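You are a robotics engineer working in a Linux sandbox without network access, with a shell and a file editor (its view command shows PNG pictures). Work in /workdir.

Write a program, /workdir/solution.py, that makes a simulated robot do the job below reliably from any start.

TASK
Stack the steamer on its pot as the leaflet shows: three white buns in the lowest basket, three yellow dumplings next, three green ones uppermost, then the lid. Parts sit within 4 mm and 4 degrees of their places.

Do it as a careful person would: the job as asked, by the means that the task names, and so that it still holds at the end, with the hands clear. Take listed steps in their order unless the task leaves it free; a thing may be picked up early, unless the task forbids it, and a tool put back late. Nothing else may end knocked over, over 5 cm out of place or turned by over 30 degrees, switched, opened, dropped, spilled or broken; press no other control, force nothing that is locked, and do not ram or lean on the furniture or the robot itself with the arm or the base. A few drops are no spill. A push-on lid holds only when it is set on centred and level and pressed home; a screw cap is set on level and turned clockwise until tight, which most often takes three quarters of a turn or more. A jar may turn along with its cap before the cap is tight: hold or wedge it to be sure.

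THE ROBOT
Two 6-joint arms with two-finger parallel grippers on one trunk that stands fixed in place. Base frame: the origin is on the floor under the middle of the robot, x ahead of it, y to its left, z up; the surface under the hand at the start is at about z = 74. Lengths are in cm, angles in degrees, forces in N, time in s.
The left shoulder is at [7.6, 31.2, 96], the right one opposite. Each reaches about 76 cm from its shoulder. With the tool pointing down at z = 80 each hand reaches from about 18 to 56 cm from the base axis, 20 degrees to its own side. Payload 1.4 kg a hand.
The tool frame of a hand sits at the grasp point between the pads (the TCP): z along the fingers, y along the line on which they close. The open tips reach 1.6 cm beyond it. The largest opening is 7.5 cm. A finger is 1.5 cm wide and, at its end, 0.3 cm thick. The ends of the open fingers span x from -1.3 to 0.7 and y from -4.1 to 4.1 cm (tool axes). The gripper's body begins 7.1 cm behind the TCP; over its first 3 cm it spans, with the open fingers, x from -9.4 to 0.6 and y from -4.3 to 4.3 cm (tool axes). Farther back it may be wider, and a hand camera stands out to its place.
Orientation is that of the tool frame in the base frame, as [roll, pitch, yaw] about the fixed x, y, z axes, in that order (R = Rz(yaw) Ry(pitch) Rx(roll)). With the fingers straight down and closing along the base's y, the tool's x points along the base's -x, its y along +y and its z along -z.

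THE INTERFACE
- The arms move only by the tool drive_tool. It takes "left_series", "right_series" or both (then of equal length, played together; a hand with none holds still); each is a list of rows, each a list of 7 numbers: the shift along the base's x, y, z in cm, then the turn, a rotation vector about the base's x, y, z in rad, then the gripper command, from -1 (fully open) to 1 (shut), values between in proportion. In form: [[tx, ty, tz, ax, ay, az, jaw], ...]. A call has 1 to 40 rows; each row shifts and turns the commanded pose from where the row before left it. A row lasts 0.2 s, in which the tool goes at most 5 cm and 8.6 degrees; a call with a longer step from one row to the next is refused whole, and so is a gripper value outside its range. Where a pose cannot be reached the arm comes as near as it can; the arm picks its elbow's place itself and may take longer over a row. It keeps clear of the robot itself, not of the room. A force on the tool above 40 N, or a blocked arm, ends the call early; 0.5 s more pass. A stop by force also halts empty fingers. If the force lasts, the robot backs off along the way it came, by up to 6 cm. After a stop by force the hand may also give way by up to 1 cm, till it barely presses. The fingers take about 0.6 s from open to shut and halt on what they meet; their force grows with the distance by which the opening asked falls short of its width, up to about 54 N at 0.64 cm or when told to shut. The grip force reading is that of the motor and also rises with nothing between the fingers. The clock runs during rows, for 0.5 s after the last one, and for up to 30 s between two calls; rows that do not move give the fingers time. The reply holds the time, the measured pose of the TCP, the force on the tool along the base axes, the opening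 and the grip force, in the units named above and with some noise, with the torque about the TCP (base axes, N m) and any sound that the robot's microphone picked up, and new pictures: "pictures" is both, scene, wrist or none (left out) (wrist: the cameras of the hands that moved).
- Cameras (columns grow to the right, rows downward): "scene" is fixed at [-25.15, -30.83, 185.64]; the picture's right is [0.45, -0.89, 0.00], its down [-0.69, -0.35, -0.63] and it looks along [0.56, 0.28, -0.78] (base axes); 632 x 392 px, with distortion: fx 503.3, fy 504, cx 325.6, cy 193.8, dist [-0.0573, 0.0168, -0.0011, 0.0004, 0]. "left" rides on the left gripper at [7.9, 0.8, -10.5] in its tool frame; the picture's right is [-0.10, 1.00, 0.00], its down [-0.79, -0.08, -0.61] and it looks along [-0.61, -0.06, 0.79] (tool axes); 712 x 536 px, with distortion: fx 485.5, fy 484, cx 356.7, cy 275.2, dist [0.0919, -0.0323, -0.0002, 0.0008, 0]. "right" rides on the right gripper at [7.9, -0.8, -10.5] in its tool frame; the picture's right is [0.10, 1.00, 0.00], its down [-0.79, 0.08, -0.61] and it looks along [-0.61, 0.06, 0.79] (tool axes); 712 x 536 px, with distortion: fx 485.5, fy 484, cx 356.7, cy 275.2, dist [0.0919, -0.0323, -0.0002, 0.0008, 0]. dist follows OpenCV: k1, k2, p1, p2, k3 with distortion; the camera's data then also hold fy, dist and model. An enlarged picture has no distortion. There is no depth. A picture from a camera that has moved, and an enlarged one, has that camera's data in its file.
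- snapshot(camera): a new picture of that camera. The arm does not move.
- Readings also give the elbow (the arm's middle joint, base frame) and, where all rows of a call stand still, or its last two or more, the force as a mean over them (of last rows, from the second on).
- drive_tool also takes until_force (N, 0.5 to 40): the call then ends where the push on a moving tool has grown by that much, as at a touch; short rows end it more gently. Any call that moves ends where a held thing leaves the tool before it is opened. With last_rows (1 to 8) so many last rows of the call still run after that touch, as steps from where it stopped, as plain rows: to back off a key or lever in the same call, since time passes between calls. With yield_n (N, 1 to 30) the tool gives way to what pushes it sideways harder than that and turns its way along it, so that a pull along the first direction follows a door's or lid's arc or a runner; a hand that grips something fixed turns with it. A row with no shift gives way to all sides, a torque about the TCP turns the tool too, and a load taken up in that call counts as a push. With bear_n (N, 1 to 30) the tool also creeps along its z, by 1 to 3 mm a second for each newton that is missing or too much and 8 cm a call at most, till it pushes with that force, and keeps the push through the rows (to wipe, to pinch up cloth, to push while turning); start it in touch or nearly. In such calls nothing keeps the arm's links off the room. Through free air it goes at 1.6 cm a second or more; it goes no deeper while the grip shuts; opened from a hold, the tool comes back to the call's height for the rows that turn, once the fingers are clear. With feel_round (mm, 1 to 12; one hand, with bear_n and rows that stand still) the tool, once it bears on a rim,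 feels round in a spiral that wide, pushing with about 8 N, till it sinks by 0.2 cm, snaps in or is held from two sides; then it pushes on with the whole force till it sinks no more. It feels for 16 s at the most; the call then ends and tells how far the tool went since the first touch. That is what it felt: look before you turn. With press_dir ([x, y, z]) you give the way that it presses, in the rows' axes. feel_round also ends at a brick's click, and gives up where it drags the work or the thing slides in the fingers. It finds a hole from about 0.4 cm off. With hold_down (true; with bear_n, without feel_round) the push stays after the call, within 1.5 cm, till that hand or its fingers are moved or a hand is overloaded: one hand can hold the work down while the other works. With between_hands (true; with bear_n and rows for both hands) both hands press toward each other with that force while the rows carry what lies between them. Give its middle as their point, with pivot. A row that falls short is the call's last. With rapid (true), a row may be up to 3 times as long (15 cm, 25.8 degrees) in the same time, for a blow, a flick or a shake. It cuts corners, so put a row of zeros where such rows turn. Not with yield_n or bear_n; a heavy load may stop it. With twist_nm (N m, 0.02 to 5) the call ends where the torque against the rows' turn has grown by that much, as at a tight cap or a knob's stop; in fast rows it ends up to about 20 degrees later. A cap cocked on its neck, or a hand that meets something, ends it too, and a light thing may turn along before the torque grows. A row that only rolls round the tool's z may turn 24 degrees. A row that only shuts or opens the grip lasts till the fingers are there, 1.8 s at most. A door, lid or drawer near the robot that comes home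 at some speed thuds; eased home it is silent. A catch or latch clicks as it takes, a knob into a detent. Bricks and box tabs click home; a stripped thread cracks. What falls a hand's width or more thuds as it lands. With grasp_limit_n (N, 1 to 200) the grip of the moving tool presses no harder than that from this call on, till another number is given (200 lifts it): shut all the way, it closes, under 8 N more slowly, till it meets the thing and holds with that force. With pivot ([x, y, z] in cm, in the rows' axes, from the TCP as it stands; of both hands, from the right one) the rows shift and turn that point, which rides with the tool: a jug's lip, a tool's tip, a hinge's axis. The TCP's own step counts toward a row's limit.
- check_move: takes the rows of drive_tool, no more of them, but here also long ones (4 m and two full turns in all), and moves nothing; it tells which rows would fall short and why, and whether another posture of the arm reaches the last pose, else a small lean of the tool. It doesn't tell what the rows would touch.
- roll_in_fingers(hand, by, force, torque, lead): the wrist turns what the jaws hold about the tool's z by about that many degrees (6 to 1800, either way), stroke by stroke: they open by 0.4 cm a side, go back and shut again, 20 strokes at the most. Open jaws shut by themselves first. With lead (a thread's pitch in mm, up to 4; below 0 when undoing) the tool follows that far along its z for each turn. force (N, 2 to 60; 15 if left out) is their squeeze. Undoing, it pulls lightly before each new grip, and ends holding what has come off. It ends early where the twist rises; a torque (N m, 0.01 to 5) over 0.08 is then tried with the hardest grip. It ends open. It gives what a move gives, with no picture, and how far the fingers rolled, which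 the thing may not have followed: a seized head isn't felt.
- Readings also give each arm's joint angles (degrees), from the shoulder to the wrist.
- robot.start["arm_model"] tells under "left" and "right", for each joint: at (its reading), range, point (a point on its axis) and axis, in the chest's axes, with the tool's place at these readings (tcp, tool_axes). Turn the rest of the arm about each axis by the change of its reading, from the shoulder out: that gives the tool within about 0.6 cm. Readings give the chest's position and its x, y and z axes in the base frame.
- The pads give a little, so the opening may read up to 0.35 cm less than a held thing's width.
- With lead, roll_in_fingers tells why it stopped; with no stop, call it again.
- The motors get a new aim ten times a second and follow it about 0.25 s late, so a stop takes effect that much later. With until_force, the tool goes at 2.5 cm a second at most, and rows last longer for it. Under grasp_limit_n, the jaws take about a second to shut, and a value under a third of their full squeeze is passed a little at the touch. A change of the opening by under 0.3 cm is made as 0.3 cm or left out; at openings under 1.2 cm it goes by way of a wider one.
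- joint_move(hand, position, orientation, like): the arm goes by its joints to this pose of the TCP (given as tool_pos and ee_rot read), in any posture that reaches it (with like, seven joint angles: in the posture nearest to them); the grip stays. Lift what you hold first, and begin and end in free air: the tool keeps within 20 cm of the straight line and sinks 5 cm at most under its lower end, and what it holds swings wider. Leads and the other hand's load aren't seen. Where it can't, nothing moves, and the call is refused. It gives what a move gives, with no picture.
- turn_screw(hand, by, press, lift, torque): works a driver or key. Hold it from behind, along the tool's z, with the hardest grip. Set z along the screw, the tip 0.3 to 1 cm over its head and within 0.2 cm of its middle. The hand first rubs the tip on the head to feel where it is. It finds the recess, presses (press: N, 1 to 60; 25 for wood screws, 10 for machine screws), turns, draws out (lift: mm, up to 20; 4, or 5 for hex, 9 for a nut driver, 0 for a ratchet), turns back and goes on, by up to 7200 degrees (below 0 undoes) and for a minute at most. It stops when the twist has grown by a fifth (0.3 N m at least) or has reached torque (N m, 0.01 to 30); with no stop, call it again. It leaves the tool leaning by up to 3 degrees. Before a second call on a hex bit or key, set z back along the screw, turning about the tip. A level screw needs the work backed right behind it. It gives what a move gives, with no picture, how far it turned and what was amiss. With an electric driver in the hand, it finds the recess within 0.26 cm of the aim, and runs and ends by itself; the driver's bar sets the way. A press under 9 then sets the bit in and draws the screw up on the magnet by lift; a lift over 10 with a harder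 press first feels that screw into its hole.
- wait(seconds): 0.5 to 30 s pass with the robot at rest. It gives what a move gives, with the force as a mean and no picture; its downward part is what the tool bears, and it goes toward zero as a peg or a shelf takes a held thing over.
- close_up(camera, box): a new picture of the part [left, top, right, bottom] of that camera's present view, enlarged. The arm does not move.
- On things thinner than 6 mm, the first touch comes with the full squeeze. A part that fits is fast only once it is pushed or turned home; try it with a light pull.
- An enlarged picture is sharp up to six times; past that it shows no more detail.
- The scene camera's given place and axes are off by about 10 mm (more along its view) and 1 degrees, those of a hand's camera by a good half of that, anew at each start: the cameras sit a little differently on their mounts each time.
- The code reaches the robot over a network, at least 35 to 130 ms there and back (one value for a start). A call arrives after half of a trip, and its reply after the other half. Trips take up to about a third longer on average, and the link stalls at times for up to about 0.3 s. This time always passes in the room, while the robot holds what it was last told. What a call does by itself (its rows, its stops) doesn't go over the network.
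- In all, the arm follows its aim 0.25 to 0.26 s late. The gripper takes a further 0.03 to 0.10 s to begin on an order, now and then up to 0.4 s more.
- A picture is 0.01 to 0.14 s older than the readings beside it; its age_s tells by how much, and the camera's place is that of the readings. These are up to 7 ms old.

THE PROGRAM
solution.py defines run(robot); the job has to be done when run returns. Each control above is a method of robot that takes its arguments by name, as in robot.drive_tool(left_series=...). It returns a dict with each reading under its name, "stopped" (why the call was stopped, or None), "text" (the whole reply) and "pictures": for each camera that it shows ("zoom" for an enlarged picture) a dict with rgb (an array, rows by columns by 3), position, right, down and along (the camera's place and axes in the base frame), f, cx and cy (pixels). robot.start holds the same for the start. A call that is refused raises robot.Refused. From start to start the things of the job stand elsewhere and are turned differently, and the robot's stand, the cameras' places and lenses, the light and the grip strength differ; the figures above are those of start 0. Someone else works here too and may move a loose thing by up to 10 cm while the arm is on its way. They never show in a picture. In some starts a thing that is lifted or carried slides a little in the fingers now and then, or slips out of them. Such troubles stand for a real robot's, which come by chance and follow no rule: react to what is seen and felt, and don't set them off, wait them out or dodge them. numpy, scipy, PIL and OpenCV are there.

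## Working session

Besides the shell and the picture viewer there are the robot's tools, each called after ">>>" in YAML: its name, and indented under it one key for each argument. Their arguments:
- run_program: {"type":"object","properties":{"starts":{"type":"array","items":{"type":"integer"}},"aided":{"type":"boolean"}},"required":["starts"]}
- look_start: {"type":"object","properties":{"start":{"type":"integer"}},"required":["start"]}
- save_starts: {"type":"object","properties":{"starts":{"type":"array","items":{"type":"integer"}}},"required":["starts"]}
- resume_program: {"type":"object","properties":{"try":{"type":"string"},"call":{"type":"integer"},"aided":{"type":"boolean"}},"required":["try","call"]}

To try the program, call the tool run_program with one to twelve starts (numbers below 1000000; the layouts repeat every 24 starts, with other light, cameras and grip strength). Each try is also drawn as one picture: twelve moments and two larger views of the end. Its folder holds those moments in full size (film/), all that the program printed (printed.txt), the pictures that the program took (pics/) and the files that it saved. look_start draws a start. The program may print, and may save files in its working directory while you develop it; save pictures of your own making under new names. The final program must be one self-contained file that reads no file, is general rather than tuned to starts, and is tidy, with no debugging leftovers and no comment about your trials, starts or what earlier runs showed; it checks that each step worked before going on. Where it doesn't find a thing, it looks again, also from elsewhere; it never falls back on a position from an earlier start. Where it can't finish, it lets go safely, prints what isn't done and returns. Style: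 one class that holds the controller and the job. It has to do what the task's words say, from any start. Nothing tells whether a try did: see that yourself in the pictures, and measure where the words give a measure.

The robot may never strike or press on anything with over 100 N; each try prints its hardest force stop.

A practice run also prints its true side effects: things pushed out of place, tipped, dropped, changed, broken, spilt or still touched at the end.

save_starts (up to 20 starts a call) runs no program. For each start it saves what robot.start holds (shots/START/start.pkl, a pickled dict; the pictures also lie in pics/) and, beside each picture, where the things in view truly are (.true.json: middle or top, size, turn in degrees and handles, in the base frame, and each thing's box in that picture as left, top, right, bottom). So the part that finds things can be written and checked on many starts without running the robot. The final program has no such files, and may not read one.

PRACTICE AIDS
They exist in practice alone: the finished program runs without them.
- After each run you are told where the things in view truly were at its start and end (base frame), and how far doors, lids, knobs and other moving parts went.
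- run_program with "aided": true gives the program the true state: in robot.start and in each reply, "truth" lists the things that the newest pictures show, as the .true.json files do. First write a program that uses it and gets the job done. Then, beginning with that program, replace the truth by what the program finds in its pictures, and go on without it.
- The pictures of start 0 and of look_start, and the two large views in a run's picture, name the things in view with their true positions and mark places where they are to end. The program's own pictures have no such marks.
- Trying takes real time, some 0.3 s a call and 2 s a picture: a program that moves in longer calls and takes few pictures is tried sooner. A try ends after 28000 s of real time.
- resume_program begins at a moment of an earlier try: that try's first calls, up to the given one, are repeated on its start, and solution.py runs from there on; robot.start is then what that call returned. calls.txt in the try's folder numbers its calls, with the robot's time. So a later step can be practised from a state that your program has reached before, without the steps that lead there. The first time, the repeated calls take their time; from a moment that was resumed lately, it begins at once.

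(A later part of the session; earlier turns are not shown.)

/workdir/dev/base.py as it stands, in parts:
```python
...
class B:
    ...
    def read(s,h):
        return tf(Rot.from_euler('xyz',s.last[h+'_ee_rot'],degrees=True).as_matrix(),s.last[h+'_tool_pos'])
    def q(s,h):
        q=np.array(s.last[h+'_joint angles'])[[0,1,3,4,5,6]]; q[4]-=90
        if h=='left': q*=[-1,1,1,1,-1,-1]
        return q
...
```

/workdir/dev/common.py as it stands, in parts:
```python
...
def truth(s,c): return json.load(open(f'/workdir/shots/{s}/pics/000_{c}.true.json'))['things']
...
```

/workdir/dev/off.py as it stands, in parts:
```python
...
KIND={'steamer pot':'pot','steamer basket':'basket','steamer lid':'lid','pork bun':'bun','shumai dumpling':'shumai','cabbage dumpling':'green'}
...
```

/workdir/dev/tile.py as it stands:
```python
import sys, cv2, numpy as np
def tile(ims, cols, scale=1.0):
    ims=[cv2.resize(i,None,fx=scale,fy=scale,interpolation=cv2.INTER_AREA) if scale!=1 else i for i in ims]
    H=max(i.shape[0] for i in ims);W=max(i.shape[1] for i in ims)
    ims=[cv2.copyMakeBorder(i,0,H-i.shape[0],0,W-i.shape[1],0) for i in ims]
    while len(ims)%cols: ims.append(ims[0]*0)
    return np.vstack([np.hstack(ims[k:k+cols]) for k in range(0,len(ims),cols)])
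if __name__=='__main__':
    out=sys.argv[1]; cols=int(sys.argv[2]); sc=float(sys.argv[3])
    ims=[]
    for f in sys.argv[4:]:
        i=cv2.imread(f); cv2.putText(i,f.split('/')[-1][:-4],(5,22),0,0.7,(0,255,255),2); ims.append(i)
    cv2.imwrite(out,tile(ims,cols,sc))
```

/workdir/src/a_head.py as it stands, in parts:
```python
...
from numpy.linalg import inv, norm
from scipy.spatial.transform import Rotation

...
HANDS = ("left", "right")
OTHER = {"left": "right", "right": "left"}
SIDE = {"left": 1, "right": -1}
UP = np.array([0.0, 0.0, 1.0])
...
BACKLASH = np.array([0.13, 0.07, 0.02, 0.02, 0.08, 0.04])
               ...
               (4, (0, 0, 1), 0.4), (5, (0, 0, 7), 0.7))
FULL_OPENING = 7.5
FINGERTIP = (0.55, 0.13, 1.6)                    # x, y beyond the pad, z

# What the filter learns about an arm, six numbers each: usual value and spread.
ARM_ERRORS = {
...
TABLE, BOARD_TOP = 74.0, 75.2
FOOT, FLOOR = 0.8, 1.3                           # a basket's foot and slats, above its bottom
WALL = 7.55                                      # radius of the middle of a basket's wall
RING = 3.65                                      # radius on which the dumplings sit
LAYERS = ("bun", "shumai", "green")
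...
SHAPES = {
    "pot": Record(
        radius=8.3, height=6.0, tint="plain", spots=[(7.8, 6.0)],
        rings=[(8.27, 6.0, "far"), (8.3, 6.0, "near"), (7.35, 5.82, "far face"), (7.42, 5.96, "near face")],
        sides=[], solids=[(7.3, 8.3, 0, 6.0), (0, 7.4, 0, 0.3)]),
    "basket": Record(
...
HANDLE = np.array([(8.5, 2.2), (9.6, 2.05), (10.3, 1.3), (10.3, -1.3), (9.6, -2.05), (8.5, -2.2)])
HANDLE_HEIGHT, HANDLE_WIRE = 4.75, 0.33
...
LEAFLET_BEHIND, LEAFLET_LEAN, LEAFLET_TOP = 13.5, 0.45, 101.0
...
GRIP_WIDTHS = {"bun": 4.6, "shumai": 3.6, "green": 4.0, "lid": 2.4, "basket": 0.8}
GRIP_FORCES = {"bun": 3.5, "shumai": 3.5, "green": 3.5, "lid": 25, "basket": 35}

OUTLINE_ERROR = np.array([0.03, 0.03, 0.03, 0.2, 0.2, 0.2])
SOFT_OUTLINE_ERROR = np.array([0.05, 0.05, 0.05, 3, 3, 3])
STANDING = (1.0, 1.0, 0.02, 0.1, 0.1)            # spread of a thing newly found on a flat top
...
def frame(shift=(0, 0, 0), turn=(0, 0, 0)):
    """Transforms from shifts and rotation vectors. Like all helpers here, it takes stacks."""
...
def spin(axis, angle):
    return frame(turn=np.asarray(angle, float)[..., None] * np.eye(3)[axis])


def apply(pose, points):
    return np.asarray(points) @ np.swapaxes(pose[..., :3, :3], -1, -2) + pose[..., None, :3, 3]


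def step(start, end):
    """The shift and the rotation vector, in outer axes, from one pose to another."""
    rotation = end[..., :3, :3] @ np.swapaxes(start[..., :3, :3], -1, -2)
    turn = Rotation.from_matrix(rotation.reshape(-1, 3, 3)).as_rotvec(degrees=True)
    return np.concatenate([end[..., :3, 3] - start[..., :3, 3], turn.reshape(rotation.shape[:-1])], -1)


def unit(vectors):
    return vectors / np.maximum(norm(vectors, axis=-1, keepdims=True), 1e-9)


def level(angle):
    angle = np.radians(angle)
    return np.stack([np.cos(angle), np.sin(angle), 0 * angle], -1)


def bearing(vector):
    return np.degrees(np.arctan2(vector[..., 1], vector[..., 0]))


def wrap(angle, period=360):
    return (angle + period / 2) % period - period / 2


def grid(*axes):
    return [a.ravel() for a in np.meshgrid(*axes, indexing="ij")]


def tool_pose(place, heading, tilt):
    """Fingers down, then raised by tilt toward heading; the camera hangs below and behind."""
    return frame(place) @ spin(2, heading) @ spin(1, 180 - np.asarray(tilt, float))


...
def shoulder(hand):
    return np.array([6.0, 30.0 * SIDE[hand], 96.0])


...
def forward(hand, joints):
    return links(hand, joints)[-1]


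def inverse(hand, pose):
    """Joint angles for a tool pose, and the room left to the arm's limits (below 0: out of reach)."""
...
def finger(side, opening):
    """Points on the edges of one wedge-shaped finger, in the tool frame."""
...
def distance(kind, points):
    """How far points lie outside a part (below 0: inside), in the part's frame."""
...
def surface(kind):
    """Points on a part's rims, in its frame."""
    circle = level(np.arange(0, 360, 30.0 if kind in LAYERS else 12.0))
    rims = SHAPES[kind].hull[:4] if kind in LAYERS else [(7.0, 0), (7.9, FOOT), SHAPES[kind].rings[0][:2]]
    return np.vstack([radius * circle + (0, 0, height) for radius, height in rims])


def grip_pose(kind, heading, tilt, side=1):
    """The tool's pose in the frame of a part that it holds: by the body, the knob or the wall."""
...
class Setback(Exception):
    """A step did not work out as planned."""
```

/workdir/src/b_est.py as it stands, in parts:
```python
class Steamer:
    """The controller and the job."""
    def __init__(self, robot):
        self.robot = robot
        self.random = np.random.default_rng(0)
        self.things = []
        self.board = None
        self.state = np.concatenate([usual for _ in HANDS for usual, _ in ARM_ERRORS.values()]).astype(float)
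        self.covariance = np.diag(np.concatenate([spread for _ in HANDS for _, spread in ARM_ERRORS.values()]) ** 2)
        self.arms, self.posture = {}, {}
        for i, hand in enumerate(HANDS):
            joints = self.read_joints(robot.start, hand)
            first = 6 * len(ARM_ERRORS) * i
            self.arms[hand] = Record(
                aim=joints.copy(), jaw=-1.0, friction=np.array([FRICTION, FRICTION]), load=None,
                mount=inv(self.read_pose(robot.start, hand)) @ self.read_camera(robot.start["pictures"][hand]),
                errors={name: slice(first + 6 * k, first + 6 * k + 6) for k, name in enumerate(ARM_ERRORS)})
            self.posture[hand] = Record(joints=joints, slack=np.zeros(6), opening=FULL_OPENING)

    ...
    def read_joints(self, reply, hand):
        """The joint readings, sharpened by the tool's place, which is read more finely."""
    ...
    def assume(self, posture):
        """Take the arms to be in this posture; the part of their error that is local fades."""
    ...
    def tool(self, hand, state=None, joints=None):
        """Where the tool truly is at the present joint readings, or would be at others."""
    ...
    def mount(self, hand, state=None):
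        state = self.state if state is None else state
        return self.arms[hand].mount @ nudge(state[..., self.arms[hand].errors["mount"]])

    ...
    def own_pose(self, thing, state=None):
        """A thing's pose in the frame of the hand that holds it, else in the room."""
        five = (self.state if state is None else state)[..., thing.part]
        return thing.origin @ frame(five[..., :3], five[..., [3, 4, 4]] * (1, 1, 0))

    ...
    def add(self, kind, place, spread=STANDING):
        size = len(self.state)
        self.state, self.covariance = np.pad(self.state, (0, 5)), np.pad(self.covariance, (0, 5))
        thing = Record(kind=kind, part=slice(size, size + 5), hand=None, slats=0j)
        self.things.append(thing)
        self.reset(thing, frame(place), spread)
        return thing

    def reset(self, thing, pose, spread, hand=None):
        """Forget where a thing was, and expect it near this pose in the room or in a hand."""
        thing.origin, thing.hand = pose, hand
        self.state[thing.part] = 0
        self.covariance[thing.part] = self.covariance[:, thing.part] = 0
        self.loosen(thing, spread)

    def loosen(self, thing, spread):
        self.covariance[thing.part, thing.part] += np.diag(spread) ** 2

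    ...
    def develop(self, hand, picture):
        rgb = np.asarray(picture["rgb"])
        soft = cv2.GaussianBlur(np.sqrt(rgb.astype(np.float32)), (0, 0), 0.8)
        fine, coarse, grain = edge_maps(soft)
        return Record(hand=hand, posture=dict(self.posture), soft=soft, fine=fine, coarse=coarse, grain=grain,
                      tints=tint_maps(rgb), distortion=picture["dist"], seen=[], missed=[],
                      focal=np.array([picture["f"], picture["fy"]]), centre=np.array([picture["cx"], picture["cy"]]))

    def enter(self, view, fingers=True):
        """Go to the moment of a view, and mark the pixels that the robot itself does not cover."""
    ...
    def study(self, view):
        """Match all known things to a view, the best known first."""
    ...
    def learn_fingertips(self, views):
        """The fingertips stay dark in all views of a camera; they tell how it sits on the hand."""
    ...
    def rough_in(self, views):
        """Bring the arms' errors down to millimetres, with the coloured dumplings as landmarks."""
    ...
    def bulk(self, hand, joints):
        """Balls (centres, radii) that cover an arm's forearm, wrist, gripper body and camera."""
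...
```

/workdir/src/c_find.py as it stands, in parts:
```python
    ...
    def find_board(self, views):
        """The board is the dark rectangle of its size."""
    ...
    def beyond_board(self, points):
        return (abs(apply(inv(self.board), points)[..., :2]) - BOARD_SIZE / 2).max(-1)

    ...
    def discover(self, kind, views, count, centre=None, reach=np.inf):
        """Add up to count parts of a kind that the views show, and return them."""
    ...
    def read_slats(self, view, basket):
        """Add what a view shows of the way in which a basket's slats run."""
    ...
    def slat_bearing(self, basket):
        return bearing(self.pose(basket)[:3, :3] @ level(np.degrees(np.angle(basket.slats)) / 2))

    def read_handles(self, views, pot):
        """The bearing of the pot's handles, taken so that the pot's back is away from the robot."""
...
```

```bash
cd /workdir/src; cat > d_plan.py <<'EOF'
    # ------------------------------------------------------------ planning
    def solve(self, hand, poses):
        """The joint readings at which the tool truly has these poses, and the room to the limits."""
        aim = poses
        for _ in range(4):
            joints, room = inverse(hand, aim)
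            aim = poses @ inv(self.tool(hand, joints=joints)) @ forward(hand, joints)
        return joints, room

    def reach(self, hand, pose):
        joints, room = self.solve(hand, pose)
        if room < -0.25:
            raise Setback(f"the {hand} hand does not reach {pose[:3, 3].round(1)}")
        return joints

    def arm_balls(self, hand, joints):
        """Balls that cover an arm with its fingers and its load."""
        centres, radii = self.bulk(hand, joints)
        points = [(x, y, z) for x, z in ((0, 0), (-1, -3), (-1, -6), (-4, -5)) for y in (-3, 0, 3)]
        load = self.arms[hand].load
        if load:
            points = np.vstack([points, apply(self.own_pose(load), surface(load.kind)[::2])])
        return np.vstack([centres, apply(self.tool(hand, joints=joints), points)]), np.r_[radii, [1.8] * len(points)]

    def clearance(self, hand, joints, opening, skip=None, load=None, other=()):
        """For each row of joints, the least gap between the arm and the room.

        skip is a thing to leave out, load one that rides in the hand, other rows of the other arm's joints.
        """
        points = np.vstack([finger(side, opening) for side in (-1, 1)])
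        if load:
            points = np.vstack([points, apply(self.own_pose(load), surface(load.kind))])
        centres, radii = self.bulk(hand, joints)
        radii = np.r_[np.zeros(len(points)), radii + 0.2]
        points = np.concatenate([apply(self.tool(hand, joints=joints), points), centres], 1)
        height = points[..., 2]
        gaps = np.minimum(height - TABLE, np.maximum(points[..., 0] - TRUNK_FRONT, height - TRUNK_TOP))
        if self.board is not None:
            gaps = np.minimum(gaps, np.maximum(self.beyond_board(points), height - BOARD_TOP))
        if self.leaflet is not None:
            local = apply(inv(self.leaflet), points)
            before = local[..., 1] + LEAFLET_LEAN * local[..., 2]
            gaps = np.minimum(gaps, np.max([before, height - LEAFLET_TOP, abs(local[..., 0]) - 32], 0))
        for thing in self.things:
            if thing is not skip and not thing.hand:
                near = abs(points - self.place(thing)).max(-1) < SHAPES[thing.kind].radius + 9
                gaps[near] = np.minimum(gaps[near], distance(thing.kind, apply(inv(self.pose(thing)), points[near])))
        balls = [self.arm_balls(OTHER[hand], row) for row in other]
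        if self.pot:
            wire = np.c_[np.vstack([HANDLE, -HANDLE]), np.full(2 * len(HANDLE), HANDLE_HEIGHT)]
            balls.append((apply(frame(self.place(self.pot), self.handles * UP), wire), np.full(len(wire), 0.8)))
        for centres, sizes in balls:
            near = np.all((points > centres.min(0) - 12) & (points < centres.max(0) + 12), -1)
            gaps[near] = np.minimum(gaps[near], (cdist(points[near], centres) - sizes).min(1))
        return (gaps - radii).min(1)

    def rate(self, hand, poses, opening, lift, skip=None):
        """How good tool poses are to come down to from lift above: by their gaps and by the arm's room."""
        merit = np.full(len(poses), -np.inf)
        some = np.flatnonzero(inverse(hand, poses)[1] > -4)
        if len(some):
            joints, room = self.solve(hand, frame(np.outer((0, 0.3, 1), lift * UP))[:, None] @ poses[some])
            room = room.min(0)
            for rows in np.array_split(np.flatnonzero(room > 0), len(some) // 400 + 1):
                if len(rows):
                    gap = np.min([self.clearance(hand, stage[rows], opening, skip) for stage in joints], 0)
                    gap = np.where(gap > 0.1, np.minimum(gap, 0.7 + 0.3 * np.minimum(gap, 1.5)), 4 * gap - 0.3)
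                    merit[some[rows]] = gap + 0.25 * np.minimum(room[rows], 1.2)
        return merit

    def plan_round(self, hand, thing, slot):
        """The best hold of a dumpling or the lid. It keeps its tilt, but may be turned on the way."""
        headings, tilts = np.arange(0, 360, 6.0), np.arange(16, 62, 2.0)
        grips = grip_pose(thing.kind, *grid(headings, tilts))
        narrow = GRIP_WIDTHS[thing.kind] + RELEASE
        put = self.rate(hand, self.slot_pose(slot) @ grips, narrow, slot.lift, thing).reshape(len(headings), -1)
        plans = []
        for opening, bonus in ((min(narrow + 1.8, FULL_OPENING), 0.2), (narrow + 0.2, 0)):
            pick = self.rate(hand, self.pose(thing) @ grips, opening, self.lift_for(thing), thing)
            pick = pick.reshape(put.shape) + bonus
            merit = np.minimum(pick.max(0), put.max(0)) + 0.2 * (pick.max(0) + put.max(0)) - 0.004 * tilts
            j = merit.argmax()
            grip = grip_pose(thing.kind, headings[pick[:, j].argmax()], tilts[j])
            plans.append(Record(hand=hand, merit=merit[j], opening=opening, grip=grip, tipping=np.eye(4),
                                end=self.slot_pose(slot) @ grip_pose(thing.kind, headings[put[:, j].argmax()], tilts[j])))
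        return max(plans, key=lambda plan: plan.merit)

    def plan_basket(self, hand, thing, slot):
        """The best hold of a basket's wall, from which its slats can be turned along the pot's handles.

        A far basket is pinched with the hand leaning toward the robot, which tips it up into the hold.
        """
        heading, tilt, side = grid(np.arange(0, 360, 6.0), np.arange(12, 62, 4.0), (-1, 1))
        grips = grip_pose("basket", heading, tilt, side)
        slats = np.degrees(np.angle(thing.slats)) / 2
        ends = self.slot_pose(slot) @ spin(2, -slats) @ grips
        fits = self.rate(hand, ends, GRIP_WIDTHS["basket"] + RELEASE, slot.lift, thing).reshape(60, -1)
        rows = np.arange(60)
        choices = np.array([fits[(rows + k) % 60] - 0.06 * abs(wrap(k, 30)) - 0.5 * (k % 30 > 0) for k in rows])
        put, turns = choices.max(0).ravel(), 6.0 * choices.argmax(0).ravel()
        plans = []
        for lean in (0, 8, 16, 24, 32, 40):
            pivot = frame(grips[:, :3, 3])
            tipping = pivot @ frame(turn=-lean * side[:, None] * level(heading)) @ inv(pivot)
            pick = np.full(len(put), -np.inf)
            some = np.isfinite(put)
            pick[some] = self.rate(hand, self.pose(thing) @ (tipping @ grips)[some], 4.0, self.lift_for(thing))
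            merit = np.minimum(pick, put) + 0.2 * (pick + put) - 0.025 * lean - 0.004 * tilt
            i = merit.argmax()
            plans.append(Record(hand=hand, merit=merit[i], opening=4.0, grip=tipping[i] @ grips[i], tipping=tipping[i],
                                end=self.slot_pose(slot) @ spin(2, turns[i] - slats) @ grips[i]))
            if merit[i] > 1.2:
                break
        return max(plans, key=lambda plan: plan.merit)

    def plan(self, thing, slot):
        planner = self.plan_basket if thing.kind == "basket" else self.plan_round
        return max((planner(hand, thing, slot) for hand in HANDS), key=lambda p: p.merit + 0.1 * SIDE[p.hand])

    def plan_turn(self, thing, slot):
        """How to turn the held thing on its slot: (angle, merit)."""
        turns = np.arange(0, 360, 3.0)
        cost = 0
        if thing.kind == "basket":
            cost = 0.01 * abs(wrap(turns, 180)) + 0.8 * (abs(wrap(turns, 180)) > 1)
            turns = turns - np.degrees(np.angle(thing.slats)) / 2
        poses = self.slot_pose(slot) @ spin(2, turns) @ inv(self.own_pose(thing))
        merit = self.rate(thing.hand, poses, self.posture[thing.hand].opening + RELEASE, slot.lift) - cost
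        return turns[merit.argmax()], merit.max()

    def route(self, hand, goal):
        """Joint waypoints to a goal: straight if that is clear, else over the lowest clear arc."""
        start = self.posture[hand].joints

        def gaps(rows):
            return self.clearance(hand, rows, self.posture[hand].opening, load=self.arms[hand].load,
                                  other=[self.posture[OTHER[hand]].joints])

        def raised(joints, height, back):
            pose = forward(hand, joints)
            place = pose[:3, 3] - back * level(joints[0]) + max(height - pose[2, 3], 0) * UP
            poses = frame(place, -np.outer(np.arange(0, 42, 3), level(joints[0] + 90))) @ frame(-pose[:3, 3]) @ pose
            options, room = inverse(hand, poses)
            return options[np.argmax(room > 0.2)] if (room > 0.2).any() else joints

        ends, at_ends = forward(hand, np.array([start, goal]))[:, :3, 3], gaps(np.array([start, goal]))
        arcs = sorted(((rise, *backs) for rise in (-9, 0, 2, 4, 7, 11, 16, 22) for backs in
                       ((0, 0), (0, 7), (7, 0), (7, 7), (14, 14))), key=lambda arc: arc[0] + 0.4 * sum(arc[1:]))
        best = (-np.inf, None)
        for rise, first, last in arcs:
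            height = ends[:, 2].max() + rise if rise >= 0 else 0
            path = np.array([start, raised(start, height, first), raised(goal, height, last), goal])
            rows = np.vstack([np.linspace(a, b, int(abs(b - a).max() / 1.5) + 2) for a, b in zip(path, path[1:])])
            away = norm(forward(hand, rows)[:, None, :3, 3] - ends, axis=2)
            wanted = np.minimum((at_ends - 0.25 + 0.2 * away).min(1), 2.0)
            spare = (gaps(rows) - wanted).min()
            if spare >= 0:
                return path[1:]
            best = max(best, (spare, path[1:]), key=lambda pair: pair[0])
        if best[0] < -1.2:
            raise Setback(f"no clear way for the {hand} hand")
        return best[1]

    def viewpoint(self, hand, target, busy=(), unlike=()):
        """Joints from which a hand's camera has a good view of a place, clear of the other arm's poses."""
        heading, slant, span = grid(bearing(target - shoulder(hand)) + np.arange(-72, 73, 8.0),
                                    np.arange(30, 76, 5.0), (25, 29, 33, 38, 44, 50))
        lens = target - span[:, None] * (np.cos(np.radians(slant))[:, None] * level(heading)
                                         - np.sin(np.radians(slant))[:, None] * UP)
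        poses = tool_pose(lens, heading, 90 - slant - VIEW_LEAD) @ frame(-self.mount(hand)[:3, 3])
        joints, room = self.solve(hand, poses)
        merit = np.minimum(slant, 58) / 10 - abs(span - 28) / 8 - abs(joints[:, 4:]).sum(1) / 200
        for used in unlike:
            merit -= 3 * (norm(lens - used, axis=1) < 10)
        some = np.flatnonzero((room > 0.3) & (poses[:, 2, 3] > TABLE + 12))
        if len(some):
            other = [self.posture[OTHER[hand]].joints, *busy]
            merit = merit[some] + 2 * np.minimum(self.clearance(hand, joints[some], FULL_OPENING, other=other) - 4.5, 0)
            for row in busy or other:
                centres, radii = self.arm_balls(OTHER[hand], row)
                for spot in target + 6 * level(np.arange(0, 360, 45.0)):
                    rays = unit(lens[some] - spot)
                    along = np.maximum(rays @ (centres - spot).T, 0)
                    hit = (norm(centres - spot, axis=1) ** 2 - along ** 2 < radii ** 2).any(1)
                    merit -= 0.3 * hit / max(len(busy), 1)
            if merit.max() > -3:
                return joints[some[merit.argmax()]]
        raise Setback(f"the {hand} camera has no view of {target.round(1)}")

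EOF
cat > e_move.py <<'EOF'
    # ------------------------------------------------------------ moving
    def take_in(self, reply, hand=None, path=()):
        """Note a reply's readings. The slack in a joint's gear follows the way that it last went."""
        posture = {}
        for name in HANDS:
            joints, slack = self.read_joints(reply, name), self.posture[name].slack
            stops = [self.posture[name].joints, *(path[:-1] if name == hand else ()), joints]
            for change in np.diff(stops, axis=0):
                slack = np.clip(slack - change / BACKLASH, -1, 1)
            posture[name] = Record(joints=joints, slack=slack, opening=reply[name + "_gripper_width"])
        self.assume(posture)

    def play(self, hand, rows, path=(), **options):
        """Send rows to a hand. Whatever ends them early is a setback."""
        arm = self.arms[hand]
        for first in range(0, len(rows), 40):
            series = [[*row[:3], *np.radians(row[3:]).tolist(), arm.jaw] for row in rows[first:first + 40].tolist()]
            reply = self.robot.drive_tool(**{hand + "_series": series}, **options)
            self.take_in(reply, hand, path)
            if arm.load and self.posture[hand].opening < 0.5 * arm.width:
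                arm.astray = bool(reply["stopped"])
                raise Setback(f"the {arm.load.kind} slipped out of the {hand} hand")
            if reply["stopped"] or "short by" in reply["text"]:
                arm.astray = True
                raise Setback(f"the {hand} arm stopped short: {reply['stopped'] or reply['text']}")

    def drive(self, hand, path, pace, lead=1.0):
        """Follow joint waypoints at pace (cm a row). Each joint's aim leads it by its friction."""
        arm = self.arms[hand]
        start = joints = self.posture[hand].joints
        ahead, aims = arm.aim - joints, [arm.aim]
        for goal in path:
            if abs(goal - joints).max() < 0.02:
                continue
            way = np.sign(goal - joints) * (abs(goal - joints) > 0.03)
            needed = lead * self.friction(hand, goal, way)
            needed = np.where(abs(goal - joints) < 1, np.maximum(needed, way * ahead), needed)
            ahead = np.where(way == 0, 0.5 * ahead, way * np.minimum(needed, 3.5))
            aims += self.subdivide(hand, aims[-1], joints + ahead, 4.5, False)
            aims += self.subdivide(hand, aims[-1], goal + ahead, pace, True)
            start, joints = joints, goal
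        if len(aims) == 1:
            return
        poses = forward(hand, np.array(aims + aims[-1:]))
        before, arm.aim = self.posture[hand].joints, aims[-1]
        self.play(hand, step(poses[:-1], poses[1:]), path)
        now = self.posture[hand].joints
        moved = (way * (now - (start if len(path) > 1 else before)) > 0.25) & (way != 0)
        ratio = np.clip(way * (arm.aim - now) / self.friction(hand, now, way), 0.5, 1.6)
        arm.friction[(way > 0).astype(int), np.arange(6)] *= np.where(moved, ratio, 1) ** 0.35

    def friction(self, hand, joints, way):
        return self.arms[hand].friction[(way > 0).astype(int), np.arange(6)]

    @staticmethod
    def subdivide(hand, start, end, pace, ease):
        """Aims from start to end, one a row."""
        shares = np.linspace(0, 1, 41)
        poses = forward(hand, start + shares[:, None] * (end - start))
        steps = step(poses[:-1], poses[1:])
        rows = np.r_[0, np.cumsum(np.maximum(norm(steps[:, :3], axis=1), norm(steps[:, 3:], axis=1) / 1.8))] / pace
        times = np.linspace(0, 1, int(rows[-1] * (1.5 if ease else 1)) + 2)[1:]
        if ease:
            times = times ** 2 * (3 - 2 * times)
        return [start + share * (end - start) for share in np.interp(times * rows[-1], rows, shares)]

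    def travel(self, hand, joints):
        self.drive(hand, self.route(hand, joints), 2.5 if self.arms[hand].load else 4.0, lead=0.7)

    def slide(self, hand, pose, pace=0.8):
        self.drive(hand, [self.reach(hand, pose)], pace, lead=0.85)

    def settle(self, hand, goal, tolerance, point=(0, 0, 0), tries=7):
        """Trim a point of the tool onto its goal. Shoulder and elbow move in jerks, so they are used last."""
        for _ in range(tries):
            joints = self.posture[hand].joints
            poses = self.tool(hand, joints=joints + 0.1 * np.eye(7, 6, -1)) @ frame(point)
            error = step(poses[0], goal @ frame(point)) / tolerance
            if abs(error).max() < 1:
                return True
            for used in ((1, 0, 0, 1, 1, 1), (1, 1, 0, 1, 1, 1), (1, 1, 1, 1, 1, 1)):
                slopes = step(poses[0], poses[1:]).T / 0.1 / np.array(tolerance)[:, None] * used
                change = np.linalg.solve(slopes.T @ slopes + 0.05 * np.eye(6), slopes.T @ error)
                if abs(error - slopes @ change).max() < 0.7:
                    break
            change[abs(slopes * change).max(0) < 0.25] = 0
            self.drive(hand, [joints + change], 0.6, lead=0.85)
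        return False

    def open(self, hand, opening):
        self.arms[hand].jaw = max(1 - 2 * opening / FULL_OPENING, -1.0)
        self.arms[hand].load = None
        self.play(hand, np.zeros((3, 6)))

    def close(self, hand, force):
        """Shut the fingers with a limited force, and return the width at which they halt."""
        self.arms[hand].jaw = 1.0
        for _ in range(6):
            before = self.posture[hand].opening
            self.play(hand, np.zeros((3, 6)), grasp_limit_n=force)
            if before - self.posture[hand].opening < 0.04:
                break
        return self.posture[hand].opening

    def look(self, hand):
        self.take_in(self.robot.wait(seconds=0.5))
        view = self.study(self.develop(hand, self.robot.snapshot(camera=hand)["pictures"][hand]))
        for thing in view.seen:
            if thing.kind == "basket" and not any(slot.below.thing is thing and slot.thing for slot in self.slots):
                self.read_slats(view, thing)
        return view

EOF
cat > f_job.py <<'EOF'
    # ------------------------------------------------------------ the job
    def survey(self):
        """Look over the table from both sides, learn the arms' errors and find all parts."""
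        views = []
        for hand in HANDS:
            self.drive(hand, [inverse(hand, tool_pose(*PARKED[hand]))[0]], 4.0)
        for hand in HANDS:
            for pose in SURVEY[hand]:
                self.drive(hand, [inverse(hand, tool_pose(*pose))[0]], 4.0)
                views.append(self.look(hand))
            self.drive(hand, [inverse(hand, tool_pose(*PARKED[hand]))[0]], 4.0)
        now = self.posture
        for hand in HANDS:
            self.learn_fingertips([view for view in views if view.hand == hand])
        self.rough_in(views)
        self.covariance *= 3
        for hand in HANDS:
            self.learn_fingertips([view for view in views if view.hand == hand])
        for view in views:
            self.enter(view)
        self.find_board(views)
        for kind, count in PARTS.items():
            self.discover(kind, views, count)
        for view in views:
            for thing in self.study(view).seen:
                if thing.kind == "basket":
                    self.read_slats(view, thing)
        self.assume(now)
        self.find_pot(views)
        self.leaflet = frame(self.place(self.pot), self.handles * UP) @ frame((0, -LEAFLET_BEHIND, 0))

    def find_pot(self, views):
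        if not self.of_kind("pot"):
            views = self.seek("pot")
        self.pot, now = self.of_kind("pot")[0], self.posture
        self.handles = self.read_handles(views, self.pot)
        self.assume(now)

    def of_kind(self, kind):
        return [thing for thing in self.things if thing.kind == kind]

    def seek(self, kind, centre=None):
        """Look for a missing part: round the place where it was, then all over the table."""
        targets = [(centre, 14)] * 3 if centre is not None else []
        targets += [(np.array([x, y, TABLE]), np.inf) for x, y in SEARCH_PLACES]
        views, lenses = [], []
        for target, reach in targets:
            hand = min(HANDS, key=lambda name: norm(target - shoulder(name)) + 8 * sum(v.hand == name for v in views[-1:]))
            try:
                self.travel(hand, self.viewpoint(hand, target, unlike=lenses))
            except Setback as setback:
                print(setback)
                continue
            views.append(self.look(hand))
            lenses.append(views[-1].pose[:3, 3])
            if len(views) < 2:
                continue
            now = self.posture
            found = self.discover(kind, views, PARTS[kind] - len(self.of_kind(kind)), target, reach)
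            for view in views * (kind == "basket"):
                for thing in set(map(id, found)) and found:
                    self.enter(view)
                    self.read_slats(view, thing)
            self.assume(now)
            if found:
                return views
        raise Setback(f"a {kind} is not to be found")

    def lay_out(self):
        """The leaflet's steps, each a list of slots to fill."""
        steps, below = [], Record(thing=self.pot)
        self.base = below
        for kind in LAYERS:
            below = Record(kind="basket", below=below, thing=None, offset=np.zeros(3), lift=FOOT + 2.0)
            steps += [[below], [Record(kind=kind, below=below, thing=None, offset=RING * level(angle), lift=5.8)
                                for angle in (-90, 30, 150)]]
        steps.append([Record(kind="lid", below=below, thing=None, offset=np.zeros(3), lift=FOOT + 2.0)])
        self.slots = sum(steps, [])
        return steps

    def slot_pose(self, slot):
        """Where a slot's part belongs: on what lies below it, and as near the pot's axis as that lets it."""
        below = slot.below.thing
        to_axis = (self.place(self.pot) - self.place(below)) * (1, 1, 0)
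        rise = FLOOR if slot.kind in LAYERS else SHAPES[below.kind].height - FOOT
        middle = self.place(below) + unit(to_axis) * min(0.6 * norm(to_axis), 0.12) + rise * UP
        return frame(middle, self.handles * UP) @ frame(slot.offset)

    def misfit(self, slot):
        """How far a slot's part is from its place: sideways, in height, in tilt and in the slats' turn."""
        pose = inv(self.slot_pose(slot)) @ self.pose(slot.thing)
        turn = wrap(self.slat_bearing(slot.thing) - self.handles, 180) if slot.kind == "basket" else 0
        return np.array([norm(pose[:2, 3]), abs(pose[2, 3]), np.degrees(np.arccos(min(pose[2, 2], 1))), abs(turn)])

    def is_filled(self, slot):
        limits = (0.3, 0.5, 12, 1) if slot.kind in LAYERS else (0.3, 0.25, 2.5, 3)
        return bool(slot.thing) and not slot.thing.hand and (self.misfit(slot) < limits).all()

    def lift_for(self, thing):
        """How far above its grip the hand must be to clear a thing, and the basket that it may lie in."""
        within = any(norm(self.place(thing) - self.place(basket)) < WALL for basket in self.of_kind("basket"))
        return 5.8 if within and thing.kind in LAYERS else 3.5

    def lose(self, thing, reason):
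        self.things.remove(thing)
        self.lost.append((thing.kind, self.place(thing)))
        for slot in self.slots:
            if slot.thing is thing:
                slot.thing = None
        raise Setback(reason)

    def confirm(self, hand, thing):
        """Look whether a thing is still where it was."""
        view = self.look(hand)
        if thing in view.missed:
            self.loosen(thing, (0.5, 0.5, 0.05, 0.5, 0.5))
            if thing not in self.study(view).seen:
                self.lose(thing, f"the {thing.kind} is no longer where it was")

    def inspect(self, thing, hands):
        """Measure how a thing lies in the hand, which may have changed on the way."""
        self.loosen(thing, (0.1, 0.1, 0.1, 1, 1))
        for hand in hands:
            view = self.look(hand)
            if thing in view.missed:
                self.loosen(thing, (0.7, 0.7, 0.7, 6, 6))
                self.study(view)

    def pick(self, thing, plan):
        hand, lift = plan.hand, self.lift_for(thing)

        def goal(height):
            return frame(height * UP) @ self.pose(thing) @ plan.grip

        self.open(hand, plan.opening)
        self.travel(hand, self.reach(hand, goal(lift)))
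        self.confirm(hand, thing)
        self.settle(hand, goal(lift), ROUGH, tries=3)
        self.arms[hand].retreat = lift
        self.slide(hand, goal(0.7))
        self.confirm(hand, thing)
        self.settle(hand, goal(0), GRASPING)
        stood = self.pose(thing)
        width = self.close(hand, GRIP_FORCES[thing.kind])
        print("closed", thing.kind, width, step(self.tool(hand), goal(0)).round(2))  # DEV
        if abs(width - GRIP_WIDTHS[thing.kind]) > 0.6:
            self.open(hand, plan.opening)
            self.loosen(thing, (0.5, 0.5, 0.05, 0.5, 0.5))
            raise Setback(f"the fingers missed the {thing.kind}")
        held = inv(self.tool(hand)) @ stood @ plan.tipping
        held[1, 3] -= (held @ inv(plan.tipping) @ plan.grip)[1, 3]
        self.reset(thing, held, (0.7, 0.7, 0.6, 5, 5) if thing.kind == "basket" else (0.12, 0.12, 0.1, 2, 2), hand)
        thing.slats *= 0.001
        self.arms[hand].load, self.arms[hand].width, self.arms[hand].source = thing, width, stood
        self.slide(hand, frame(lift * UP) @ self.tool(hand))
        self.arms[hand].retreat = 0

    def put(self, thing, slot):
        hand = thing.hand
        both = (hand, OTHER[hand])

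        def goal(height):
            return frame(height * UP) @ self.slot_pose(slot) @ spin(2, turn) @ inv(self.own_pose(thing))

        def settle(height, tolerance):
            self.settle(hand, goal(height), tolerance, self.own_pose(thing)[:3, 3])

        self.inspect(thing, both[:1])
        for hands in (both, both[1:], ()):
            turn, merit = self.plan_turn(thing, slot)
            if merit < -3:
                raise Setback(f"the {thing.kind} cannot be set down as it is held")
            self.travel(hand, self.reach(hand, goal(slot.lift)))
            self.inspect(thing, hands)
            if not hands or self.plan_turn(thing, slot)[1] > -3 and thing.kind != "basket":
                break
        settle(slot.lift, ROUGH)
        self.arms[hand].retreat = slot.lift
        if thing.kind in LAYERS:
            self.slide(hand, goal(0.9))
            self.inspect(thing, both[1:])
            settle(0.12, SETTING)
        else:
            for _ in range(4):
                settle(FOOT + 0.6, HOVERING)
                self.inspect(thing, both[1:])
                settle(FOOT + 0.3, HOVERING)
                settle(FOOT - 0.35, HOVERING)
                self.slide(hand, goal(-0.2), 0.3)
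                self.inspect(thing, both[1:])
                error = inv(self.slot_pose(slot)) @ self.pose(thing)
                print("seated?", step(np.eye(4), error).round(2))  # DEV
                if error[2, 3] < 0.3:
                    break
                self.slide(hand, goal(FOOT + 0.6))
        self.release(hand)
        slot.thing = thing

    def release(self, hand):
        """Let go of what a hand holds, which then rests where it is, and draw the hand away."""
        thing = self.arms[hand].load
        pose = self.pose(thing)
        self.reset(thing, frame(pose[:3, 3], bearing(pose[:3, 0]) * UP), (0.2, 0.2, 0.25, 2, 2))
        thing.slats *= 0.01
        self.open(hand, self.posture[hand].opening + RELEASE)
        self.withdraw(hand)

    def withdraw(self, hand):
        arm = self.arms[hand]
        if arm.retreat:
            self.slide(hand, frame(arm.retreat * UP) @ self.tool(hand))
            arm.retreat = 0

    def fill(self, slot):
        taken = [other.thing for other in self.slots if other.thing]
        free = [slot.thing] if slot.thing else [t for t in self.of_kind(slot.kind) if t not in taken]
        if not free:
            self.seek(slot.kind)
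            return
        for thing in sorted(free, key=lambda t: -self.place(t)[1]):
            plan = self.plan(thing, slot)
            print("plan", thing.kind, self.place(thing).round(1), plan.hand, round(plan.merit, 2), plan.opening,  # DEV
                  "tilt", np.degrees(np.arccos(-plan.end[2, 2])).round(), "lean", norm(step(np.eye(4), plan.tipping)[3:]).round(),  # DEV
                  "heads", bearing((self.pose(thing) @ plan.grip)[:3, 2]).round(), bearing(plan.end[:3, 2]).round())  # DEV
            if plan.merit > -0.5:
                break
        else:
            raise Setback(f"no hold was found for a {slot.kind}")
        hand, observer = plan.hand, OTHER[plan.hand]
        busy = [self.solve(hand, pose)[0] for pose in (self.pose(thing) @ plan.grip, plan.end,
                                                       frame(slot.lift * UP) @ plan.end)]
        target = self.place(slot.below.thing) + (7 if slot.kind not in LAYERS else 4) * UP
        self.travel(observer, self.viewpoint(observer, target, busy))
        self.pick(thing, plan)
        slot.thing = None
        self.put(thing, slot)
        self.slide(hand, self.tool(hand) @ frame((0, 0, -4)), 2.0)
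        self.look(observer)
        print("placed", slot.kind, self.misfit(slot).round(2))  # DEV

    def recover(self):
        for hand in HANDS:
            arm = self.arms[hand]
            if arm.load and self.posture[hand].opening < 0.5 * arm.width:
                self.things.remove(arm.load)
                self.lost.append((arm.load.kind, self.place(arm.load) * (1, 1, 0) + TABLE * UP))
                arm.load = None
            if arm.astray:
                raise RuntimeError("astray")
            self.withdraw(hand)
        while self.lost:
            self.seek(*self.lost.pop())

    def run(self):
        self.survey()
        for slots in self.lay_out():
            for _ in range(4 * len(slots)):
                unfilled = [slot for slot in slots if not self.is_filled(slot)]
                if not unfilled:
                    break
                try:
                    self.fill(unfilled[0])
                except Setback as setback:
                    print(setback)
                    self.recover()
            else:
                return


def run(robot):
    Steamer(robot).run()
EOF
python - <<'EOF'
s=open('a_head.py').read()
s=s.replace("from scipy.spatial.transform","from scipy.spatial.distance import cdist\nfrom scipy.spatial.transform")
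s=s.replace("FULL_OPENING = 7.5\n","FULL_OPENING = 7.5\nTRUNK_FRONT, TRUNK_TOP = 15.0, 94.0\nVIEW_LEAD = 22.0                                 # from the fingers' line to the clear part of the picture\n")
s=s.replace('''OUTLINE_ERROR = np.array([0.03''','''RELEASE = 0.8                                    # how much wider the fingers go to let go
PARTS = {"basket": 3, "lid": 1, "pot": 1, "green": 3, "shumai": 3, "bun": 3}

# Tolerances of a trim: shifts along and turns about x, y, z.
ROUGH = (0.25, 0.25, 0.6, 2.5, 2.5, 2.5)
GRASPING = (0.15, 0.15, 0.18, 2.5, 2.5, 2.5)
SETTING = (0.08, 0.08, 0.16, 3.5, 3.5, 3.5)
HOVERING = (0.07, 0.07, 0.25, 1.2, 1.2, 1.5)

# Tool poses well above the table: place, heading, tilt.
PARKED = {"left": ((27, 44, 98), 0, 10), "right": ((28, -30, 98), 0, 10)}
SURVEY = {
    "left": (((44, 20, 98), -35, 12), ((50, 30, 94), -70, 15), ((58, 34, 97), 5, 32), ((60, 20, 96), -10, 35),
             ((52, 8, 98), -35, 25), ((36, 8, 95), -75, 12)),
    "right": (((40, 2, 96), 45, 18), ((52, -4, 98), 45, 32), ((42, -14, 97), 0, 14), ((27, -10, 96), 50, 2),
              ((30, 2, 96), 20, 14), ((46, 4, 94), 85, 25)),
}
SEARCH_PLACES = ((50, 16), (36, 0), (60, 30), (74, 34), (76, 16), (62, 2), (48, -14), (28, -10), (36, -24))

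OUTLINE_ERROR = np.array([0.03''')
open('a_head.py','w').write(s)
s=open('b_est.py').read()
s=s.replace("""        self.things = []
        self.board = None
""","""        self.things, self.slots, self.lost = [], [], []
        self.board = self.leaflet = self.pot = self.handles = None
""")
s=s.replace("load=None,\n","load=None,\n                retreat=0, astray=False,\n")
s=s.replace("thing = Record(kind=kind, part=","thing = Record(part=").replace("size + 5), hand=None","size + 5), kind=kind, hand=None")
open('b_est.py','w').write(s)
EOF
cd ../dev; cat > t8.py <<'EOF'
exec(open('off.py').read())
import common
for h in HANDS:
    for p in (PARKED[h],)+SURVEY[h]: print(h,p,*inverse(h,tool_pose(*p)))
def world(s):
    S=Steamer(Record(start=common.load(s))); T={}
    for c in ('scene','left','right'):
        for t in common.truth(s,c): T[t['name'],tuple(t['centre'])]=t
    for t in T.values():
        if t['name'] in KIND:
            k=KIND[t['name']]; th=S.add(k,[*t['centre'][:2],BOARD_TOP if k in LAYERS else TABLE]); th.slats=np.exp(2j*np.radians(t['yaw']))
        if 'board' in t['name']: S.board=frame([*t['centre'][:2],BOARD_TOP],t['yaw']*UP)
    if not S.of_kind('pot'): S.add('pot',[63.3,3.9,74])
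    S.pot=S.of_kind('pot')[0]; S.handles=45.; S.leaflet=frame(S.place(S.pot),45*UP)@frame((0,-LEAFLET_BEHIND,0))
    return S
for s in map(int,sys.argv[1:]):
    S=world(s); print('start',s,len(S.things))
    for slots in S.lay_out():
        for slot in slots:
            taken=[o.thing for o in S.slots if o.thing]; free=sorted([t for t in S.of_kind(slot.kind) if t not in taken],key=lambda t:-S.place(t)[1])
            if not free: slot.thing=S.add(slot.kind,S.slot_pose(slot)[:3,3]); continue
            thing=free[0]; t0=time.time(); plan=S.plan(thing,slot); h=plan.hand
            ps=np.array([S.pose(thing)@plan.grip,plan.end]); q,room=S.solve(h,ps)
            print('  %-6s'%thing.kind,S.place(thing)[:2].round(),h[0],'merit %.2f open %.1f'%(plan.merit,plan.opening),'tilt',np.degrees(np.arccos(-plan.end[2,2])).round(),'lean',norm(step(np.eye(4),plan.tipping)[3:]).round(),'heads',bearing(ps[:,:3,2]).round(),'room',room,'gap',S.clearance(h,q[:1],plan.opening,thing),S.clearance(h,q[1:],GRIP_WIDTHS[thing.kind]+RELEASE,thing),'%.1fs'%(time.time()-t0))
            S.reset(thing,S.slot_pose(slot),STANDING); slot.thing=thing
EOF
python t8.py 0 3
```

```text
left ((27, 44, 98), 0, 10) [ 31.95  -4.05 107.53  68.02   5.27  31.56] 2.996756404495258
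left ((44, 20, 98), -35, 12) [-15.16  25.97  71.64  71.08   4.05  19.44] 2.3832577638380315
left ((50, 30, 94), -70, 15) [ 0.06 37.69 62.25 74.84 14.08 69.42] 1.6323302530186
left ((58, 34, 97), 5, 32) [ 4.33 37.53 59.92 50.55 -0.35 -0.56] 3.506495249017334
left ((60, 20, 96), -10, 35) [-10.55  41.95  55.96  47.1   -0.32  -0.45] 2.8348504345342675
left ((52, 8, 98), -35, 25) [-24.97  45.01  42.66  67.67   4.22   9.11] 1.008562373971067
left ((36, 8, 95), -75, 12) [-37.06  20.96  85.46  64.06   7.34  37.33] 3.788262164037744
right ((28, -30, 98), 0, 10) [  0.   -11.05 113.63  67.42  -0.     0.  ] 3.1167690690961707
right ((40, 2, 96), 45, 18) [43.23 38.64 56.93 66.44 -0.55 -1.69] 2.9949237718605204
right ((52, -4, 98), 45, 32) [ 27.85  41.34  51.06  56.76  -8.99 -14.66] 2.0847743914091836
right ((42, -14, 97), 0, 14) [23.82 24.11 76.65 66.39  5.61 23.18] 3.322574244793569
right ((27, -10, 96), 50, 2) [44.35 11.74 95.84 70.43 -0.2  -5.65] 2.5135090616337834
right ((30, 2, 96), 20, 14) [52.94 25.76 76.48 65.94  7.56 32.15] 3.4123196799460347
right ((46, 4, 94), 85, 25) [ 37.94  56.61  29.97  75.81 -18.02 -44.25] -0.1089689617178422
start 0 14
  basket [72. 38.] l merit 1.80 open 4.0 tilt 44.0 lean 0.0 heads [30. 30.] room [1.94 3.34] gap [3.28] [2.48] 0.3s
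  bun    [60. 22.] l merit 0.77 open 7.2 tilt 52.0 lean 0.0 heads [-42. -15.] room [10.19  2.73] gap [0.5] [0.35] 0.6s
  bun    [54. 16.] r merit -0.97 open 7.2 tilt 56.0 lean 0.0 heads [60. 45.] room [3.53 1.13] gap [-0.19] [-0.05] 1.1s
  bun    [41. 12.] l merit -1.07 open 7.2 tilt 54.0 lean 0.0 heads [-30. -21.] room [3.42 9.77] gap [0.53] [-0.22] 1.4s
  basket [80. 16.] l merit 0.91 open 4.0 tilt 60.0 lean 24.0 heads [17. 19.] room [0.85 8.25] gap [1.43] [3.06] 0.3s
  shumai [59. 29.] l merit 0.90 open 6.2 tilt 56.0 lean 0.0 heads [  0. -15.] room [9.62 3.33] gap [0.66] [0.44] 0.6s
  shumai [48. 10.] r merit 0.03 open 6.2 tilt 58.0 lean 0.0 heads [66. 39.] room [11.63  1.42] gap [0.06] [0.11] 1.3s
  shumai [35.  6.] l merit -1.02 open 6.2 tilt 46.0 lean 0.0 heads [-42.  -9.] room [3.83 5.2 ] gap [0.52] [-0.22] 1.4s
  basket [ 46. -16.] l merit 1.67 open 4.0 tilt 56.0 lean 0.0 heads [-18. -83.] room [1.7  2.64] gap [1.61] [2.91] 0.3s
  green  [53. 23.] l merit 0.47 open 6.6 tilt 56.0 lean 0.0 heads [ -6. -21.] room [7.1 2.5] gap [0.51] [0.26] 0.8s
  green  [47. 18.] l merit -1.18 open 6.6 tilt 54.0 lean 0.0 heads [-18. -51.] room [5.07 3.2 ] gap [0.48] [-0.24] 1.0s
  green  [42.  5.] l merit -1.13 open 6.6 tilt 54.0 lean 0.0 heads [-36.  15.] room [5.83 3.07] gap [0.48] [-0.21] 1.4s
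  lid    [28. -8.] l merit 1.85 open 5.0 tilt 56.0 lean 0.0 heads [-144.  -39.] room [1.23 2.53] gap [2.11] [5.25] 1.1s
start 3 14
  basket [75. 40.] l merit 1.67 open 4.0 tilt 56.0 lean 0.0 heads [-6. -4.] room [1.76 2.2 ] gap [1.12] [2.89] 0.2s
  bun    [62. 23.] l merit 0.77 open 7.2 tilt 52.0 lean 0.0 heads [-42. -15.] room [10.01  2.73] gap [0.5] [0.35] 0.6s
  bun    [56. 17.] l merit -1.22 open 7.2 tilt 48.0 lean 0.0 heads [-12. -39.] room [11.01  4.73] gap [0.45] [-0.25] 1.0s
  bun    [43. 13.] l merit -1.07 open 7.2 tilt 54.0 lean 0.0 heads [-24. -21.] room [4.16 9.77] gap [0.53] [-0.22] 1.3s
  basket [79. 20.] l merit 1.14 open 4.0 tilt 56.0 lean 16.0 heads [-43. -51.] room [0.87 7.93] gap [1.22] [2.91] 0.4s
  shumai [60. 30.] l merit 0.88 open 6.2 tilt 56.0 lean 0.0 heads [  0. -15.] room [10.14  3.33] gap [0.55] [0.44] 0.5s
  shumai [50. 11.] r merit 0.05 open 6.2 tilt 58.0 lean 0.0 heads [66. 39.] room [9.47 1.42] gap [0.08] [0.11] 1.3s
  shumai [37.  7.] l merit -1.02 open 6.2 tilt 46.0 lean 0.0 heads [-36.  -9.] room [4.48 5.2 ] gap [0.52] [-0.22] 1.4s
  basket [ 46. -16.] r merit 1.67 open 4.0 tilt 56.0 lean 0.0 heads [-54.  73.] room [4.87 2.26] gap [1.18] [2.91] 0.3s
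  green  [55. 24.] l merit 0.45 open 6.6 tilt 56.0 lean 0.0 heads [ -6. -21.] room [7.98 2.5 ] gap [0.4] [0.26] 0.7s
  green  [49. 18.] l merit -1.18 open 6.6 tilt 54.0 lean 0.0 heads [-18. -51.] room [5.89 3.2 ] gap [0.48] [-0.24] 1.0s
  green  [44.  5.] l merit -1.13 open 6.6 tilt 54.0 lean 0.0 heads [-30.  15.] room [6.61 3.07] gap [0.48] [-0.21] 1.4s
  lid    [ 26. -10.] l merit 1.85 open 5.0 tilt 56.0 lean 0.0 heads [-144.  -39.] room [2.31 2.53] gap [2.] [5.25] 1.1s
```

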